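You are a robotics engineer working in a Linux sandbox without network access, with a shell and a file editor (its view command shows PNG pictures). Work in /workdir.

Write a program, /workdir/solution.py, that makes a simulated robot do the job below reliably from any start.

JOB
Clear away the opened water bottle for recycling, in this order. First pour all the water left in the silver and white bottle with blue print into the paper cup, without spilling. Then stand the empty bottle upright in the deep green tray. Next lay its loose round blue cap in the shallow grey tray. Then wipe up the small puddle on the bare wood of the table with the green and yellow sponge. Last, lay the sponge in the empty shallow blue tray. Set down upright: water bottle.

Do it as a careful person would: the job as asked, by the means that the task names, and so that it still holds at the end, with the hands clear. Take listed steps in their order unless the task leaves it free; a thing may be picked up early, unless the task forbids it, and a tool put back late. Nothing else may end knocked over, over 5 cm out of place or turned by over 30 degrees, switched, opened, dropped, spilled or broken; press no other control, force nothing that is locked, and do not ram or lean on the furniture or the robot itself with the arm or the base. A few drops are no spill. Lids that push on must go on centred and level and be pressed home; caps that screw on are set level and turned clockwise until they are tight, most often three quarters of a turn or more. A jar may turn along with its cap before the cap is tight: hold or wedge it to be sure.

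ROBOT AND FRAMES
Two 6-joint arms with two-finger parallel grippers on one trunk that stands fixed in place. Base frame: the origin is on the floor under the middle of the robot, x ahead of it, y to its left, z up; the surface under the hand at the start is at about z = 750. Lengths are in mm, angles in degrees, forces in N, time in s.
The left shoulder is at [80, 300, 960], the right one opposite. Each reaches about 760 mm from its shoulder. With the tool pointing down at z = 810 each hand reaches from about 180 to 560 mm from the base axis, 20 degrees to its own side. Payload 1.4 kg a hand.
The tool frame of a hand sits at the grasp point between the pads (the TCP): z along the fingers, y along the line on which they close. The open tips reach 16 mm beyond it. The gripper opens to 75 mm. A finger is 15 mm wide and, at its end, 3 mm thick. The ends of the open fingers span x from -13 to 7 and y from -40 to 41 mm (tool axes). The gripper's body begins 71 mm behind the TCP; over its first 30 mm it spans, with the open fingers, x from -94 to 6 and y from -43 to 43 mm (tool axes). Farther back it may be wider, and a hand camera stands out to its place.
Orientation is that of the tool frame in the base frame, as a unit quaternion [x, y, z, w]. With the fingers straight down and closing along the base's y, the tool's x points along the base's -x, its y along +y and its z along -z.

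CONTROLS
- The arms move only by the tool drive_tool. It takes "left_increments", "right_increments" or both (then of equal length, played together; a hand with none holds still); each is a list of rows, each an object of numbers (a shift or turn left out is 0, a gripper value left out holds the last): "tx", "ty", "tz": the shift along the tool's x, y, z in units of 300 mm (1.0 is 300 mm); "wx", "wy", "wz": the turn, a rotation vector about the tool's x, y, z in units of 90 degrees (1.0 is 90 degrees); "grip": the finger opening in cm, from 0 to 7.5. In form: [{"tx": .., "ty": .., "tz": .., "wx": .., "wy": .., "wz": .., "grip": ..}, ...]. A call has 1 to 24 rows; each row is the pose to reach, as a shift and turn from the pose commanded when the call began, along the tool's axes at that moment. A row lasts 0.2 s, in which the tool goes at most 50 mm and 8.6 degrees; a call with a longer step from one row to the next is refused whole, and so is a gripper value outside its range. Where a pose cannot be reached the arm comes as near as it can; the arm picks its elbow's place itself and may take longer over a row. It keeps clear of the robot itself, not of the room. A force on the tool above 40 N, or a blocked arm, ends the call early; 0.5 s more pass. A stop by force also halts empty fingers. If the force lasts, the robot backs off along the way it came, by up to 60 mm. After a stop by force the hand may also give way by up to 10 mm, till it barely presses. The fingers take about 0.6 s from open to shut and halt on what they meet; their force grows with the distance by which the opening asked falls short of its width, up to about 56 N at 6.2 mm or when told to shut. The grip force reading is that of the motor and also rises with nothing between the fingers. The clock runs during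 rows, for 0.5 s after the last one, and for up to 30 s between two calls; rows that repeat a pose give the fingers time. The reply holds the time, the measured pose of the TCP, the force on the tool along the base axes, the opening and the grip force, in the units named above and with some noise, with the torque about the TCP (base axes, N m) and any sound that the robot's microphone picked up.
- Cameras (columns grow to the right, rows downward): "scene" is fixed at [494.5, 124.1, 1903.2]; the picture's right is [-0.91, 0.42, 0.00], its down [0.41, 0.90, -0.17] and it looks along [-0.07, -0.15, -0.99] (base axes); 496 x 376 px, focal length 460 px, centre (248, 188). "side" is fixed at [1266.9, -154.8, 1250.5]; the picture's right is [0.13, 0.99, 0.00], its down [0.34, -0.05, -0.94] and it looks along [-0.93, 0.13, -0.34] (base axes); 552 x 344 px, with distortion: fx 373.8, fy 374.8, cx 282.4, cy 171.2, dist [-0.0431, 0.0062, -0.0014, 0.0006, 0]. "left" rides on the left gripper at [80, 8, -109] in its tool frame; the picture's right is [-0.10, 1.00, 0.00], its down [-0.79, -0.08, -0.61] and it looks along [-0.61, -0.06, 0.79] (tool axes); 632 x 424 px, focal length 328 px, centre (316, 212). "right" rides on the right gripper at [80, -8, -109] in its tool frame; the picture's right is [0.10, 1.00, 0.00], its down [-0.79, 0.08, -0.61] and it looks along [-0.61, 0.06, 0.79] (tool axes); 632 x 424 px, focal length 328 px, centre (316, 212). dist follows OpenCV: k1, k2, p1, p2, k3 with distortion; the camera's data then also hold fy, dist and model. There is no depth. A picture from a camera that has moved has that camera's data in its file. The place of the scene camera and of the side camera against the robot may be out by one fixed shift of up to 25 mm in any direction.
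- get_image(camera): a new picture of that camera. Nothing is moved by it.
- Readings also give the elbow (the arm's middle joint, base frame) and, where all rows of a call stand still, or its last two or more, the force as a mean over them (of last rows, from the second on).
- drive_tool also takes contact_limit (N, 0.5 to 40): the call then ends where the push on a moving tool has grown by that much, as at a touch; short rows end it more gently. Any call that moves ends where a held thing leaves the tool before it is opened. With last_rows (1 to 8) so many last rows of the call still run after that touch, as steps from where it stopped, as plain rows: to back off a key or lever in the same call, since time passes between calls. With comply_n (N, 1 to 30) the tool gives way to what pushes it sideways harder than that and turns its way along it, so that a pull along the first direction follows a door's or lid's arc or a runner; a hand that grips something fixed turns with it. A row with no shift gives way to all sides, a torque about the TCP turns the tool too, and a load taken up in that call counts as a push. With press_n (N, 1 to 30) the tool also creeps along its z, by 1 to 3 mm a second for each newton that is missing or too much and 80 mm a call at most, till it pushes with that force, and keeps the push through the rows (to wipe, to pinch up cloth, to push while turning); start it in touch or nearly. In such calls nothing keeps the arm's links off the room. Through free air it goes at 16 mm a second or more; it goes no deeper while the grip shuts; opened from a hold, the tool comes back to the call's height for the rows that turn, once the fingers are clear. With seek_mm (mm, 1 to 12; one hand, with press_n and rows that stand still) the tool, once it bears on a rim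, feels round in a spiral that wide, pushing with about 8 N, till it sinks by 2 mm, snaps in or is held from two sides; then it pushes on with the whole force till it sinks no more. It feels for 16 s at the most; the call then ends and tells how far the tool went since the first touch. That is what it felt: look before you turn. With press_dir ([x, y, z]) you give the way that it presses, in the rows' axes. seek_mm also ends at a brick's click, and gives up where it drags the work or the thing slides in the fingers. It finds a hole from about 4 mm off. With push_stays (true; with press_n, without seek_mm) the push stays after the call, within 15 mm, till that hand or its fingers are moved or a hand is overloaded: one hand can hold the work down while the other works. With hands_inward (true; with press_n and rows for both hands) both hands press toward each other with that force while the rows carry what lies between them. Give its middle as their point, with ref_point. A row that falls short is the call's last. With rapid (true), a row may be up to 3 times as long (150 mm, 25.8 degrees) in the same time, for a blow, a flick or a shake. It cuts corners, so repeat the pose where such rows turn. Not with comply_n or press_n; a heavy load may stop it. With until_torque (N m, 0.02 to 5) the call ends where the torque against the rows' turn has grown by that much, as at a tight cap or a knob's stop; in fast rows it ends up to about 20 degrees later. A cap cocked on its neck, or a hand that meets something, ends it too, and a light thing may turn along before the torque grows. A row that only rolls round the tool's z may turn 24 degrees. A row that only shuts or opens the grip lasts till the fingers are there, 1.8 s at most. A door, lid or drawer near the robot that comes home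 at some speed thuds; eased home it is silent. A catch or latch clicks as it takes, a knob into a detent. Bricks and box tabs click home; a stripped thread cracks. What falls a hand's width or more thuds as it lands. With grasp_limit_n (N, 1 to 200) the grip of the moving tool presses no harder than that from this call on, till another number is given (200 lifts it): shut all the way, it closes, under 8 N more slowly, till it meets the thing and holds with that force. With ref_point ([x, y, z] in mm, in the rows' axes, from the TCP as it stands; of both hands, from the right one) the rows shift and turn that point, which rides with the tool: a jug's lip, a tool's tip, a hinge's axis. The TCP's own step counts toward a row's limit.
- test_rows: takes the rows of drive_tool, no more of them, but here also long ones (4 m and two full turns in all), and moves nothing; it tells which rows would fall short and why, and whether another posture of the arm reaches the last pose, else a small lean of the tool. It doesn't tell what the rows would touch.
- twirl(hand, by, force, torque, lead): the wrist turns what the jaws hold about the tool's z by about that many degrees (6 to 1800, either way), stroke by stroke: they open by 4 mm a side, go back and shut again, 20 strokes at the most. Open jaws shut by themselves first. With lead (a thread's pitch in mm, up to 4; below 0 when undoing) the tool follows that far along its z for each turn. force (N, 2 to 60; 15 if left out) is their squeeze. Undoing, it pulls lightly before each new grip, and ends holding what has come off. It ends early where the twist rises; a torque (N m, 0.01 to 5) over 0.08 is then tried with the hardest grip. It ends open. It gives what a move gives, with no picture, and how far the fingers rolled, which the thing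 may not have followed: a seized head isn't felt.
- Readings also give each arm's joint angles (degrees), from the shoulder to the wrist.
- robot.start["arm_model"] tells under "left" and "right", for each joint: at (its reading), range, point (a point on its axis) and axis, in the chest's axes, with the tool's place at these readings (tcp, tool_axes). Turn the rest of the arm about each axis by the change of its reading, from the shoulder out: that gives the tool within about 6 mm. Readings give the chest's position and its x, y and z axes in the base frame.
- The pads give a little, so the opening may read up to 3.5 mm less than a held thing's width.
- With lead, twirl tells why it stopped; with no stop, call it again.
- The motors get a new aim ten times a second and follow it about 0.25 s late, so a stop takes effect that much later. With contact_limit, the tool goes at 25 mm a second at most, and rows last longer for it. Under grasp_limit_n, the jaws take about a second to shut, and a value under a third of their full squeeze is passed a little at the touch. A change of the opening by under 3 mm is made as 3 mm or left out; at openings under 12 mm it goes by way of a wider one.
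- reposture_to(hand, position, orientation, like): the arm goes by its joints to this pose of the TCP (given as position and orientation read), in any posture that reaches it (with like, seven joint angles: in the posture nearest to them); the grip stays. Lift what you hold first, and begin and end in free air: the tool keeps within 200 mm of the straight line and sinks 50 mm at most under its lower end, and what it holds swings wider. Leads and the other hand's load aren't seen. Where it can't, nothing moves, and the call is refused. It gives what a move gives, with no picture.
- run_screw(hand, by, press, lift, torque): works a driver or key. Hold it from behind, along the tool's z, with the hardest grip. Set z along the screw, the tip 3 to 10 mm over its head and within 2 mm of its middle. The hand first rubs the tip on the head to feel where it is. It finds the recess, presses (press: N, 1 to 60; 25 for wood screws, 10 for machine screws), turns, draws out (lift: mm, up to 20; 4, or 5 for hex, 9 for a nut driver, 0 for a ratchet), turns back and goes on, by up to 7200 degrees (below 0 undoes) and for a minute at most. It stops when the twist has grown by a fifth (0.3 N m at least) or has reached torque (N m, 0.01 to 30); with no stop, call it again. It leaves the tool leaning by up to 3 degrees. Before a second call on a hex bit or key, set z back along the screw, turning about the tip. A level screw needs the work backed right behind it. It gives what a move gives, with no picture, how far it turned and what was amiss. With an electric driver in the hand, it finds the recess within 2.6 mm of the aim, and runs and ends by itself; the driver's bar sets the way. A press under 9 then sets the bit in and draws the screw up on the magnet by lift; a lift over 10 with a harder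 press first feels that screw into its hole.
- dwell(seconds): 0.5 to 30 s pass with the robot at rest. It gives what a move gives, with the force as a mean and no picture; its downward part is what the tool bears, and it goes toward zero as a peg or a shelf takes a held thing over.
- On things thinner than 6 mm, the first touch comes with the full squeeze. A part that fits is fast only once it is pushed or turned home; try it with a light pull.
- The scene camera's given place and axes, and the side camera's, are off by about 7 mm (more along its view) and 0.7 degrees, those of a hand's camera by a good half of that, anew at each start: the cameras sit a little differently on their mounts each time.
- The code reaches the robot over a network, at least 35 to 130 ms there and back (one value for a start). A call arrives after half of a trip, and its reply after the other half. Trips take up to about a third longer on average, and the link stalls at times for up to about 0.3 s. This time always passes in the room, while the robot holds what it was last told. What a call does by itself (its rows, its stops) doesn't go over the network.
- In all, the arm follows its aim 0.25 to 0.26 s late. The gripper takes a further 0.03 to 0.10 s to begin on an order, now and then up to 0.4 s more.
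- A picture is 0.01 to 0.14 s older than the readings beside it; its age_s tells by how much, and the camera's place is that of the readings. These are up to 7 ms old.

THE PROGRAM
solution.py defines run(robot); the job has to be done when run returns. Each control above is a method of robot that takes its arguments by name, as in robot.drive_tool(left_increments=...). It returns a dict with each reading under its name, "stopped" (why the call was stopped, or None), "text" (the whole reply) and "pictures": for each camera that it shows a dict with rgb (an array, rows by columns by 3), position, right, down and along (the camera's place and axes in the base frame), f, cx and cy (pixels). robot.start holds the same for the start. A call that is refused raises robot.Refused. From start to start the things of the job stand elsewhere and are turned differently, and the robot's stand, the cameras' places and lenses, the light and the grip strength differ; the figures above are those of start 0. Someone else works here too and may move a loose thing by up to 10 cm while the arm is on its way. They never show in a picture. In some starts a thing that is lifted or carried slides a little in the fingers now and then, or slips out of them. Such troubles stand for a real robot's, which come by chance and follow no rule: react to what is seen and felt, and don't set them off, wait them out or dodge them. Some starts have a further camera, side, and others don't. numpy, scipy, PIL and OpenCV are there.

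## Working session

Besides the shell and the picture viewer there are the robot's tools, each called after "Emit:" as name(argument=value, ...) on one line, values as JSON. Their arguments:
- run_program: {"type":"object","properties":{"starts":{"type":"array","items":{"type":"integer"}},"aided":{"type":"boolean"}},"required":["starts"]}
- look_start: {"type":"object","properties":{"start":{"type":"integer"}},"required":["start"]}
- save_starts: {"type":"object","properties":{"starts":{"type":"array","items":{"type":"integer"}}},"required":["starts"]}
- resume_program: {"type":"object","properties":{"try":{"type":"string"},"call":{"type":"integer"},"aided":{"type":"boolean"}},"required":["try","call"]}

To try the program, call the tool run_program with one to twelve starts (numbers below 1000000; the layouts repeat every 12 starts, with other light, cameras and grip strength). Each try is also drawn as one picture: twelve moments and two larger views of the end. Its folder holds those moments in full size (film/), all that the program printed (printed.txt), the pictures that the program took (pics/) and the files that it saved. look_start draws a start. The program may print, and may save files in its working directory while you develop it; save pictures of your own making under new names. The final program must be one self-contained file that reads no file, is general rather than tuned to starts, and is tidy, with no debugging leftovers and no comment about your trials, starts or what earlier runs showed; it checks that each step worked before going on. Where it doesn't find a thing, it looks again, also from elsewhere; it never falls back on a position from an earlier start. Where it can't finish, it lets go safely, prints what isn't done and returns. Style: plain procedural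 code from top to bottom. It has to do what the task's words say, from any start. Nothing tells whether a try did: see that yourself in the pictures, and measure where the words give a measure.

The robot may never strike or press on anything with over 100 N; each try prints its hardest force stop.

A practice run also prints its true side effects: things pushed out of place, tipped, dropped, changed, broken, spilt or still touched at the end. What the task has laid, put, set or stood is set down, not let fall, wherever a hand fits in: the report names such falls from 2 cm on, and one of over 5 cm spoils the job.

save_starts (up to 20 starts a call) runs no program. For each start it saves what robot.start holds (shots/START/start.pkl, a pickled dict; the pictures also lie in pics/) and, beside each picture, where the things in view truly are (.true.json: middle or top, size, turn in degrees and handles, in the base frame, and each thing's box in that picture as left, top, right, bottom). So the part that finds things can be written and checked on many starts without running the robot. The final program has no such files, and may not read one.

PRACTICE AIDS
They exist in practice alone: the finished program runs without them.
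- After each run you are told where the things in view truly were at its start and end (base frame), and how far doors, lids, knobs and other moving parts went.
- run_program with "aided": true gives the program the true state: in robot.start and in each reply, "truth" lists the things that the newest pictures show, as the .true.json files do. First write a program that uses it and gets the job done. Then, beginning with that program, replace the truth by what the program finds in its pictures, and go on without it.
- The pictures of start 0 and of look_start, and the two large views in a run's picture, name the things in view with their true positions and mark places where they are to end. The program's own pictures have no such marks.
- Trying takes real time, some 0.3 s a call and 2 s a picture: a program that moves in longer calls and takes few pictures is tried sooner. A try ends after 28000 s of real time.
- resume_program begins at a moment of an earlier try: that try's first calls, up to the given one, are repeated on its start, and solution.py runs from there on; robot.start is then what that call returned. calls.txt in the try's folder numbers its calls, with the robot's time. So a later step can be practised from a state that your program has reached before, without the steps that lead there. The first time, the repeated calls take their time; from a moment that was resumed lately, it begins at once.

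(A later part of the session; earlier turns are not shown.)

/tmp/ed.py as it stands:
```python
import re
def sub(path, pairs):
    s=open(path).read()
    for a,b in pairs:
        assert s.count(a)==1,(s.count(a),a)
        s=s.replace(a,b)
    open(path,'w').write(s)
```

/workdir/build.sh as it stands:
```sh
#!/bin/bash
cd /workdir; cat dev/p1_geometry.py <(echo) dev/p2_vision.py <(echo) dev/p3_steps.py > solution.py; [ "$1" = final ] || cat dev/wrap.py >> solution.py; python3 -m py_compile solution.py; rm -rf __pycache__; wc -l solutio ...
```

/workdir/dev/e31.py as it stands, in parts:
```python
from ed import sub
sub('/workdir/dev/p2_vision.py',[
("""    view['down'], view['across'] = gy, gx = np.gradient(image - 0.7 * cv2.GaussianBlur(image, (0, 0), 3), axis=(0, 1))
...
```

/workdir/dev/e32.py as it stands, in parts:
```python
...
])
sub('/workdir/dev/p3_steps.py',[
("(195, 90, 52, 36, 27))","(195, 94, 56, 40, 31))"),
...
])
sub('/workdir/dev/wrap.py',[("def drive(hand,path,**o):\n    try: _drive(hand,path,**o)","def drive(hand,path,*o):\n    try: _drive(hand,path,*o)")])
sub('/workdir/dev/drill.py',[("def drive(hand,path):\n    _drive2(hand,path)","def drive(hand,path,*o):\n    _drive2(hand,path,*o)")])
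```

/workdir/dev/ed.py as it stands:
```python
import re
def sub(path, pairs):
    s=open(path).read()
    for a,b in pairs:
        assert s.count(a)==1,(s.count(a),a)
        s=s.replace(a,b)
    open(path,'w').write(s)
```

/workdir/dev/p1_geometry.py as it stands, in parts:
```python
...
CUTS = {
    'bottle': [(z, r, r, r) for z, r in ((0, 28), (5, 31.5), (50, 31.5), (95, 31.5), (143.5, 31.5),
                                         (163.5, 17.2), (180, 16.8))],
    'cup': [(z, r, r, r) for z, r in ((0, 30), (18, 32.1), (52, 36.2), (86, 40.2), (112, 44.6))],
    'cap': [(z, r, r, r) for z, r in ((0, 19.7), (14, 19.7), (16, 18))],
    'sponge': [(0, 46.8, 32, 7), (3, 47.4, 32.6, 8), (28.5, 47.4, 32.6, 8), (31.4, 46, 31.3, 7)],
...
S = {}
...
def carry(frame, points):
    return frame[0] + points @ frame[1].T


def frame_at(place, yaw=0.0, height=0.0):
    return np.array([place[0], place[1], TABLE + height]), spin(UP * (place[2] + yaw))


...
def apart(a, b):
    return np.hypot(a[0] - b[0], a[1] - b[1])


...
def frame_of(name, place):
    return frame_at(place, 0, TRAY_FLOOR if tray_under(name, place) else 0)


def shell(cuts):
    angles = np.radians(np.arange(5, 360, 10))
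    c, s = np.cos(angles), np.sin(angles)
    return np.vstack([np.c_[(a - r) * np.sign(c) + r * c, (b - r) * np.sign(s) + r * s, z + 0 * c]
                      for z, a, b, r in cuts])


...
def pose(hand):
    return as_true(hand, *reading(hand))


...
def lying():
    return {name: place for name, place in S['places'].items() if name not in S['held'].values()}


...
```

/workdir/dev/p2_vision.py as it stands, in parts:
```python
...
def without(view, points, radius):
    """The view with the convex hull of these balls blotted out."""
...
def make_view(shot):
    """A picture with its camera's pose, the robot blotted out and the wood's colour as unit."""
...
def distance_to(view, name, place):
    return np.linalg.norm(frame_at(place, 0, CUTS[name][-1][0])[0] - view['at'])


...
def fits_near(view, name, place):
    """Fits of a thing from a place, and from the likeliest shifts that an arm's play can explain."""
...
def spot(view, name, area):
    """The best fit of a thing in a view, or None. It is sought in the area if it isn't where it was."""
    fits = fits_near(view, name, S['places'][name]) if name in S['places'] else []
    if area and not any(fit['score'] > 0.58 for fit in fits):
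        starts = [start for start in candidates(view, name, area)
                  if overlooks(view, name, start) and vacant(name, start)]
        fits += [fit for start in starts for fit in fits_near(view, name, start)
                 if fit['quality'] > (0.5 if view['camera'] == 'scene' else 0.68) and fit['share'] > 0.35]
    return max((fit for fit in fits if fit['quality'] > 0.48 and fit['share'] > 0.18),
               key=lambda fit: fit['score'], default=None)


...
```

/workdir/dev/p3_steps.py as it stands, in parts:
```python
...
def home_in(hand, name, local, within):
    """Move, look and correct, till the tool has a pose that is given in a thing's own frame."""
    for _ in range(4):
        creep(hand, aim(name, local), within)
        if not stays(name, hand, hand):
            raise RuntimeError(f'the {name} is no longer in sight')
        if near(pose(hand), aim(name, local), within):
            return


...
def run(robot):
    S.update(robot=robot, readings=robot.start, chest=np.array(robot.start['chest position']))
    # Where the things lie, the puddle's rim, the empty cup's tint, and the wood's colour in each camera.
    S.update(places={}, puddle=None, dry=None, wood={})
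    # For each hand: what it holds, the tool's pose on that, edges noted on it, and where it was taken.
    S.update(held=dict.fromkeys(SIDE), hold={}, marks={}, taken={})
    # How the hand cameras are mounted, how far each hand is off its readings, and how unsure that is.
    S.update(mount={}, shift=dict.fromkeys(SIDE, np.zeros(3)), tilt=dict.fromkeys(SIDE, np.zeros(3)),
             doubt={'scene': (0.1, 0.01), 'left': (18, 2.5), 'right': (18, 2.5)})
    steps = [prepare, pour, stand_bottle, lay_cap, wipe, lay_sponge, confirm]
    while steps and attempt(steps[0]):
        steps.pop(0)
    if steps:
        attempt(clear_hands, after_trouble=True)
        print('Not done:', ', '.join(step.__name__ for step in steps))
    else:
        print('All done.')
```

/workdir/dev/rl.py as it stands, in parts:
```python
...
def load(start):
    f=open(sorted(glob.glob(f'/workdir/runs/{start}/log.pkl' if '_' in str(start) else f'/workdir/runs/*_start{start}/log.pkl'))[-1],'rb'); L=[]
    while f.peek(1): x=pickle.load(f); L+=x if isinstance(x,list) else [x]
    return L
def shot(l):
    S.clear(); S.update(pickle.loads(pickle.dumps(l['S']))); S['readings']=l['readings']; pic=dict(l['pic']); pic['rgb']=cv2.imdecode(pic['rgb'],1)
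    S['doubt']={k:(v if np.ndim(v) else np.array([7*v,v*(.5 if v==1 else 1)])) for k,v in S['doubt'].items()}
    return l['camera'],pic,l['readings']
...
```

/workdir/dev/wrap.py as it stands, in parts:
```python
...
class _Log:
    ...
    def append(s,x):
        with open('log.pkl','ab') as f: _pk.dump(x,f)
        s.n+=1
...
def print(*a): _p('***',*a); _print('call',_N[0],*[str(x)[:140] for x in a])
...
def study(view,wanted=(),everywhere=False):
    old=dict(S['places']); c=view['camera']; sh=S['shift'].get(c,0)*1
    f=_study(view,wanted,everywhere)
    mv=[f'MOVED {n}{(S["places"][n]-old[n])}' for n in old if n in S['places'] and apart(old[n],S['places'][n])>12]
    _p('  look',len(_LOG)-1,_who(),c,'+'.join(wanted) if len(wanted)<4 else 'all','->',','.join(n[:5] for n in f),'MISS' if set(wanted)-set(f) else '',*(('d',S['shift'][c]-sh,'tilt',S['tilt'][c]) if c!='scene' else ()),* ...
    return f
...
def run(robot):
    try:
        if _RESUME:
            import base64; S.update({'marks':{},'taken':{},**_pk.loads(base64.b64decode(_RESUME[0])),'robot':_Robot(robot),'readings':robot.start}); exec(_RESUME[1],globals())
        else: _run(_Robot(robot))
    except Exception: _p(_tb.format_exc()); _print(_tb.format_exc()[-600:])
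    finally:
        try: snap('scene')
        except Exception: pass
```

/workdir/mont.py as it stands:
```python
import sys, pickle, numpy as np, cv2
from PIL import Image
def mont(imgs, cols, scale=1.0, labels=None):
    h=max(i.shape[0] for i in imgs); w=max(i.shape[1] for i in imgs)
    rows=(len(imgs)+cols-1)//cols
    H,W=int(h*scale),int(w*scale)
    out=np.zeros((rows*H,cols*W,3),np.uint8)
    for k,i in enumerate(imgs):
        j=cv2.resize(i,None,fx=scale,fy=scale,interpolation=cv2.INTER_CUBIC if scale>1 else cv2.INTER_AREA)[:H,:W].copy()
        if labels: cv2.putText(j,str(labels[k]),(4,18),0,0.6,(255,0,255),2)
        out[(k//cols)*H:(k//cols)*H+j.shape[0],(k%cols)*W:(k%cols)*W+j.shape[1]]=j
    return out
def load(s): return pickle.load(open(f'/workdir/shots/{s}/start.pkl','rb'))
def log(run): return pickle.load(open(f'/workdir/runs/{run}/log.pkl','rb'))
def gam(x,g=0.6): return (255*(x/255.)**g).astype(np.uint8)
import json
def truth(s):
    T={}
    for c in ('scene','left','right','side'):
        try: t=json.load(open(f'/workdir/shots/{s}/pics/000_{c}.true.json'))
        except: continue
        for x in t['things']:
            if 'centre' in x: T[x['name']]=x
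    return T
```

View /workdir/pics/t.png

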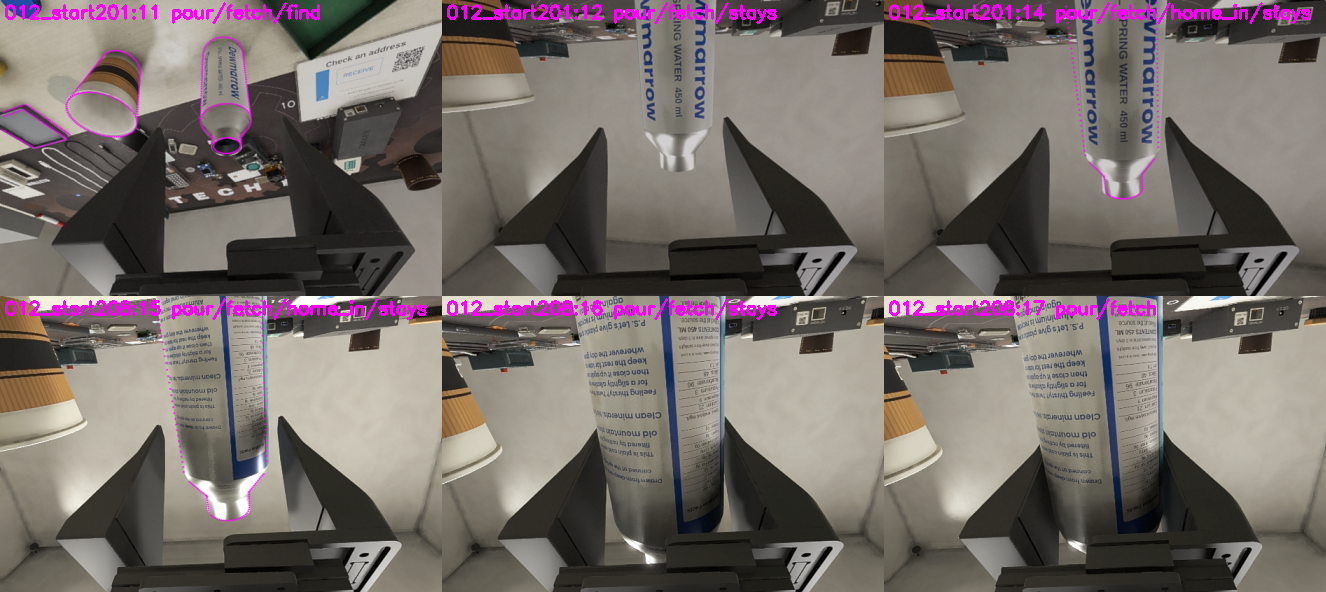

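```bash
cd /workdir && cat > dev/tq3.py <<'E'
from rl import *
import os
for d in sys.argv[1:]:
    try: L=load(os.path.basename(d))
    except Exception: continue
    out={}
    for i,l in enumerate(L):
        w=l['who']
        if l['camera']=='scene' or not w.endswith('stays'): continue
        n={'pour/fetch':'bottle','pour/stays':'cup','lay_cap/fe':'cap','wipe/fetch':'sponge','lay_cap/st':'grey tray','lay_cap/ho':'grey tray','lay_sponge':'blue tray'}.get(w[:10])
        if not n or n=='blue tray' and 'fetch' in w: continue
        v=make_view(shot(l))
        for m,p in lying().items():
            if m!=n and 'tray' not in m and distance_to(v,m,p)<distance_to(v,n,S['places'][n]): v=without(v,carry(frame_of(m,p),shell(CUTS[m])),.5)
        f=[f for f in fits_near(v,n,S['places'][n]) if f['share']>.18]
        out.setdefault(n,[]).append(int(100*max([x['quality'] for x in f],default=0)))
    print(d[6:8],d[-3:],'bottle',*out.get('bottle',[]),'|',*[f'{n[:4]} {min(q)}-{max(q)}' for n,q in out.items() if n!='bottle'],flush=True)
E
(./py dev/tq3.py runs/012* runs/010* > /tmp/a.txt &  ./py dev/tq3.py runs/011* runs/009* > /tmp/b.txt; wait); cat /tmp/a.txt /tmp/b.txt
```

```text
12 200 bottle 85 90 82 82 90 | cup 80-82 cap 91-92 grey 86-90 spon 68-75 blue 69-87
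12 201 bottle 46 47 49 51 61 51 | cup 79-80 cap 92-94 grey 83-85 spon 68-79 blue 74-90
12 202 bottle 98 95 95 95 109 | cup 73-80 cap 90-93 grey 86-86 spon 67-76 blue 77-84
12 203 bottle 57 72 84 65 | cup 73-76 cap 92-92 grey 85-86 spon 82-84 blue 77-88
12 204 bottle 82 87 84 81 94 | cup 71-77 cap 94-94 grey 85-86 spon 78-79 blue 79-85
12 205 bottle 70 74 74 94 | cup 70-75 cap 91-91 grey 85-91 spon 77-79 blue 77-87
12 206 bottle 88 92 93 91 | cup 74-78 cap 93-93 grey 84-87 spon 69-82 blue 70-87
12 207 bottle 78 88 75 99 | cup 67-71 cap 90-92 grey 81-85 spon 85-86 blue 71-83
12 208 bottle 87 93 95 92 0 | cup 74-78 cap 90-90 grey 86-88 spon 82-82 blue 76-91
12 209 bottle 86 96 89 103 | cup 70-74 cap 93-94 grey 87-89 spon 69-75 blue 72-88
12 210 bottle 81 93 87 83 | cup 66-73 cap 92-93 grey 88-88 spon 72-77 blue 71-91
12 211 bottle 77 80 91 103 | cup 72-75 cap 92-92 grey 85-87 spon 77-81
10 100 bottle 82 86 88 89 88 89 97 | cup 71-77 cap 94-94 grey 86-89 spon 76-80 blue 67-90
10 101 bottle 83 82 95 95 95 73 61 | cup 74-77 cap 93-93 grey 86-91 spon 66-74 blue 71-80
10 103 bottle 77 83 92 102 116 119 | cup 74-77 cap 91-93 grey 84-87 spon 79-81 blue 73-81
10 104 bottle 91 86 85 90 | cup 77-80 cap 93-93 grey 89-91 spon 67-76 blue 63-90
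10 109 bottle 88 97 78 93 | cup 70-73 cap 88-89 grey 86-86 spon 74-76 blue 71-87
10 111 bottle 84 87 83 84 107 107 105 | cup 68-72 cap 85-87 grey 85-88 spon 81-83 blue 75-86
11 120 bottle 83 86 80 78 | cup 0-0
11 121 bottle 83 69 81 76 90 88 | cup 68-75 cap 90-91 grey 84-89 spon 76-82 blue 73-91
11 122 bottle 92 96 98 98 106 | cup 73-76 cap 93-93 grey 82-85 spon 73-79 blue 51-89
11 123 bottle 86 85 88 110 | cup 64-76 cap 5-92 grey 85-87 spon 83-83 blue 77-90
11 124 bottle 79 82 82 81 83 0 0 82 82 81 81 86 0 0 84 81 81 78 84 87 101 | cup 73-81 cap 90-92 grey 24-86 spon 76-83 blue 69-88
11 125 bottle 77 89 90 96 104 108 107 | cup 76-78 cap 93-94 grey 88-91 spon 3-78 blue 76-82
11 126 bottle 51 66 68 77 76 79 86 78 75 31 24 79 82 79 74 75 57 0 83 | cup 63-71 cap 94-94 grey 84-86 spon 75-80 blue -4-87
11 127 bottle 73 83 90 90 77 94 | cup 69-77 cap 89-94 grey 83-84 spon 76-78 blue 74-78
11 128 bottle 85 83 77 86 101 | cup 75-78 cap 90-93 grey 84-87 spon 65-74 blue 53-86
11 129 bottle 83 86 90 105 | cup 76-83 cap 92-93 grey 84-86 spon 75-83 blue 78-86
11 130 bottle 94 98 96 97 59 97 92 93 87 102 | cup 75-83 cap 92-93 grey 84-87 spon 71-75 blue 75-83
09 101 bottle 81 92 94 90 103 |
09 102 bottle 72 85 97 96 97 94 101 | cup 71-75 cap 92-94 grey 85-88 spon 77-79 blue 73-87
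09 103 bottle 79 84 90 106 115 | cup 71-76 cap 91-92 grey 84-86 spon 79-82 blue 73-93
09 104 bottle 82 89 90 86 86 |
09 105 bottle 64 68 79 78 79 80 90 84 78 80 95 | cup 75-80 cap 93-94 grey 82-86 spon 70-81 blue 72-89
09 106 bottle 95 91 87 96 94 | cup 72-79 cap 91-93 grey 84-87 spon 77-81 blue 79-91
09 107 bottle 66 77 87 69 104 97 118 | cup 70-74 cap 92-92 grey 85-86 spon 82-83 blue 74-87
09 108 bottle 84 81 86 86 87 81 81 | cup 73-78 cap 92-94 grey 84-85 spon 79-82 blue 75-82
09 110 bottle 92 92 93 92 93 | cup 68-79 cap 93-94 grey 87-89 spon 74-81 blue 75-90
09 111 bottle 85 83 86 87 90 86 107 | cup 65-75 cap 78-79 grey 84-88 spon 80-84 blue 75-87
```

```bash
cd /workdir && cat > dev/tq4.py <<'E'
from rl import *
import os
rng=np.random.default_rng(1)
for d in sys.argv[1:]:
    try: L=load(os.path.basename(d))
    except Exception: continue
    out=[]
    ii=[i for i,l in enumerate(L) if l['who'] in('pour/fetch/stays','pour/fetch/home_in/stays')]
    for i in ii[:3:2]:
        v=make_view(shot(L[i])); p=S['places']['bottle']
        for k in range(8):
            a=rng.uniform(0,6.3); r=rng.uniform(45,100); q=p+[r*np.cos(a),r*np.sin(a),0]
            if apart(q,v['at'])<110: continue
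            f=[f for f in fits_near(v,'bottle',q) if f['share']>.18]
            if f:
                b=max(f,key=lambda x:x['score']); e=apart(b['place'],p)
                if e>12 and b['quality']>.3: out.append(f"{int(100*b['quality'])}({e:.0f},{apart(b['place'],q):.0f})")
    print(d[6:8],d[-3:],*out,flush=True)
E
(./py dev/tq4.py runs/012* > /tmp/a.txt &  ./py dev/tq4.py runs/011* > /tmp/b.txt; wait); cat /tmp/a.txt /tmp/b.txt
```

```text
12 200 38(63,15) 41(72,11)
12 201 38(51,23) 45(22,28)
12 202 35(70,27) 30(77,29) 34(74,5) 42(40,29) 36(65,16) 37(72,21) 40(39,21) 30(40,26) 38(64,10) 37(27,18) 43(63,11)
12 203 43(110,40) 57(41,20) 38(60,21) 31(55,15) 38(62,14) 38(52,10)
12 204 73(77,33) 33(63,9) 43(50,9) 39(82,29) 31(46,22)
12 205 31(102,4) 30(36,30) 39(82,10) 41(72,10) 38(72,14)
12 206 33(77,13) 60(97,28) 37(77,14) 33(73,37) 38(79,25) 75(78,23) 48(70,17) 38(97,12) 39(92,20)
12 207 33(39,25) 39(63,26) 30(61,21) 32(67,13) 31(44,12) 30(61,7)
12 208 57(22,30) 32(57,11) 33(31,21) 40(127,31) 33(49,18) 37(70,23) 31(65,17) 72(99,27) 35(42,18) 34(117,29)
12 209 32(78,24) 32(74,2) 36(73,3) 46(34,14) 48(63,19) 46(65,18) 41(69,22)
12 210 46(32,28) 30(78,28) 32(65,16) 36(64,15) 52(71,14)
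12 211 30(60,23) 31(67,14) 70(37,11) 68(43,47) 36(72,36) 36(66,17) 37(59,14) 47(62,10) 54(109,22) 34(85,26)
11 120 30(75,13) 38(58,16) 32(49,12) 37(75,15) 45(69,28) 34(44,18) 35(61,12)
11 121 43(57,24) 50(20,30) 30(96,10) 32(65,22)
11 122 31(53,25) 39(94,26) 41(93,25) 31(54,14) 32(49,21) 35(59,16) 36(59,15) 40(76,13) 37(46,7) 43(62,14)
11 123 36(89,30) 59(117,38) 48(57,26) 34(40,27) 35(68,23) 33(65,18) 30(79,26) 37(44,18)
11 124 36(117,34) 33(67,22) 31(100,35) 44(109,30) 40(63,14)
11 125 30(62,14) 42(59,28) 38(87,16) 33(56,5) 50(51,33) 40(80,20) 38(69,18) 38(80,22) 46(51,29) 70(115,37)
11 126 30(103,32) 33(106,29) 31(67,23) 38(74,25) 30(70,21) 34(68,11) 37(78,24) 32(63,17)
11 127 34(57,27) 31(62,16) 41(55,26) 44(64,12) 32(120,34) 35(79,12) 61(34,31) 34(53,14) 46(55,26) 40(104,30) 31(64,20) 31(53,16)
11 128 44(17,35) 31(42,23) 45(97,3)
11 129 40(30,23) 39(114,22) 34(79,9) 70(23,32) 42(44,26) 41(72,15) 40(67,26)
11 130 55(27,19) 39(22,27) 51(27,30) 30(75,16) 47(110,20)
```

```bash
cd /workdir && cat > dev/e33.py <<'E'
from ed import sub
sub('/workdir/dev/p2_vision.py',[
("""    return max((fit for fit in fits if fit['quality'] > 0.48 and fit['share'] > 0.18),
""","""    enough = 0.3 if (view['camera'], name) in S['faint'] else 0.48
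    return max((fit for fit in fits if fit['quality'] > enough and fit['share'] > 0.18),
"""),])
sub('/workdir/dev/p3_steps.py',[
("""            raise RuntimeError(f'the {name} is no longer in sight')
""","""            S['faint'].add((hand, name))
            raise RuntimeError(f'the {name} is no longer in sight')
"""),
("""    # Where the things lie, the puddle's rim, the empty cup's tint, and the wood's colour in each camera.
    S.update(places={}, puddle=None, dry=None, wood={})
""","""    # Where the things lie, the puddle's rim and the empty cup's tint.
    S.update(places={}, puddle=None, dry=None)
    # For each camera: the wood's colour, and things that it has lost close up, so that a faint outline will do.
    S.update(wood={}, faint=set())
"""),])
sub('/workdir/dev/rl.py',[("S.clear(); S.update(","S.clear(); S['faint']=set(); S.update(")])
sub('/workdir/dev/wrap.py',[("{'marks':{},","{'faint':set(),'marks':{},")])
E
./py dev/e33.py; cat > dev/tfaint.py <<'E'
from rl import *
rng=np.random.default_rng(0)
for a,ii in (('012_start201',(12,14,15,16)),('011_start126',(12,13)),('012_start203',(12,13))):
    L=load(a)
    for i in ii:
        out=[]
        for noise in (0,4,7,10):
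            c,pic,r=shot(L[i]); S['faint']={('left','bottle')}; pic['rgb']=np.clip(pic['rgb']+rng.normal(0,noise,pic['rgb'].shape),0,255).astype(np.uint8)
            v=make_view((c,pic,r)); f=spot(v,'bottle',None); study(v,['bottle']); p=pose('left'); rel=(frame_at(S['places']['bottle'],0,102)[0]-p[0])@p[1]
            out.append(f"{f['quality']:.2f} {rel}" if f else 'miss')
        print(a,i,L[i]['who'][10:],out)
E
./py dev/tfaint.py
```

```text
012_start201 12 /stays ['0.46 [-8.   8.8 96.8]', '0.40 [-5.3  8.8 93.7]', 'miss', 'miss']
012_start201 14 /home_in/stays ['0.49 [-7.2  9.7 63. ]', '0.40 [-12.    9.   67.3]', '0.36 [-8.3  9.7 63.9]', 'miss']
012_start201 15 /home_in/stays ['0.52 [-1.9 -0.4 64. ]', '0.50 [-3.2 -0.2 64.5]', '0.36 [ 5.4  1.7 57.9]', '0.32 [-1.2 -0.7 63.6]']
012_start201 16 /home_in/stays ['0.62 [ 1.4 -0.2 32.7]', '0.53 [ 2.6 -0.2 31.8]', '0.40 [-6.  -3.5 37.6]', '0.36 [ 2.7 -0.  31.6]']
011_start126 12 /stays ['0.52 [ 6.6 -8.9 87.3]', '0.45 [ 5.5 -8.8 88.2]', '0.39 [ 5.1 -9.  88.7]', 'miss']
011_start126 13 /home_in/stays ['0.66 [-1.5 -0.9 64. ]', '0.60 [-4.6 -0.3 66.3]', '0.53 [-5.4 -0.2 67. ]', '0.61 [-0.8 -0.8 62.5]']
012_start203 12 /stays ['0.58 [ 5.3  1.8 91. ]', '0.55 [ 8.3  1.8 87.2]', '0.50 [ 5.2  1.5 90.9]', '0.34 [ 6.8  1.9 89.3]']
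012_start203 13 /home_in/stays ['0.72 [ 1.2 -0.3 63.9]', '0.66 [ 1.1 -0.4 64.1]', '0.57 [ 1.8 -0.1 63.5]', '0.47 [ 1.7 -0.4 63.5]']
```

```bash
cd /workdir && (for s in 1 2 3 4; do ./py dev/sim.py 1 $s; done > /tmp/a.txt & for s in 5 6 7 8; do ./py dev/sim.py 1 $s; done > /tmp/b.txt; wait); cat /tmp/a.txt /tmp/b.txt | grep -c "All done"; cat /tmp/a.txt /tmp/b.txt | sed "s/room {[^}]*}//" | awk '/All done/{if(m!="")print m " => done"; m="";ok=1;next} /^[0-9]/{ if(!ok||m!=""||p) print m, $0; m="";ok=0;p=0;next} {p=1; if(index(m,$0)==0) m=m " | " $0}' | cut -c1-260;  cat /tmp/a.txt /tmp/b.txt | sed "s/room {[^}]*}//" | grep "cover 0\.[0-8]" | cut -c1-200
```

```text
95
 | lay_sponge: no room or reach to get at the blue tray | Not done: lay_sponge, confirm 5 blue tray[ 618.2 -453.7] rows 797  {'pour': 19, 'tilt': 4, 'wipeT': 22, 'wipe': 18, 'clear_handsT': 3, 'clear_hands': -16} cover 1.0 5
7 cup[474.3 -21.8] rows 773  {'pour': 19, 'tilt': 5, 'lay_cap': 22, 'wipeT': 11, 'wipe': 8, 'lay_sponge': -11} cover 0.86 5
```

```bash
cd /workdir && ./build.sh
```

```text
1472 solution.py
```

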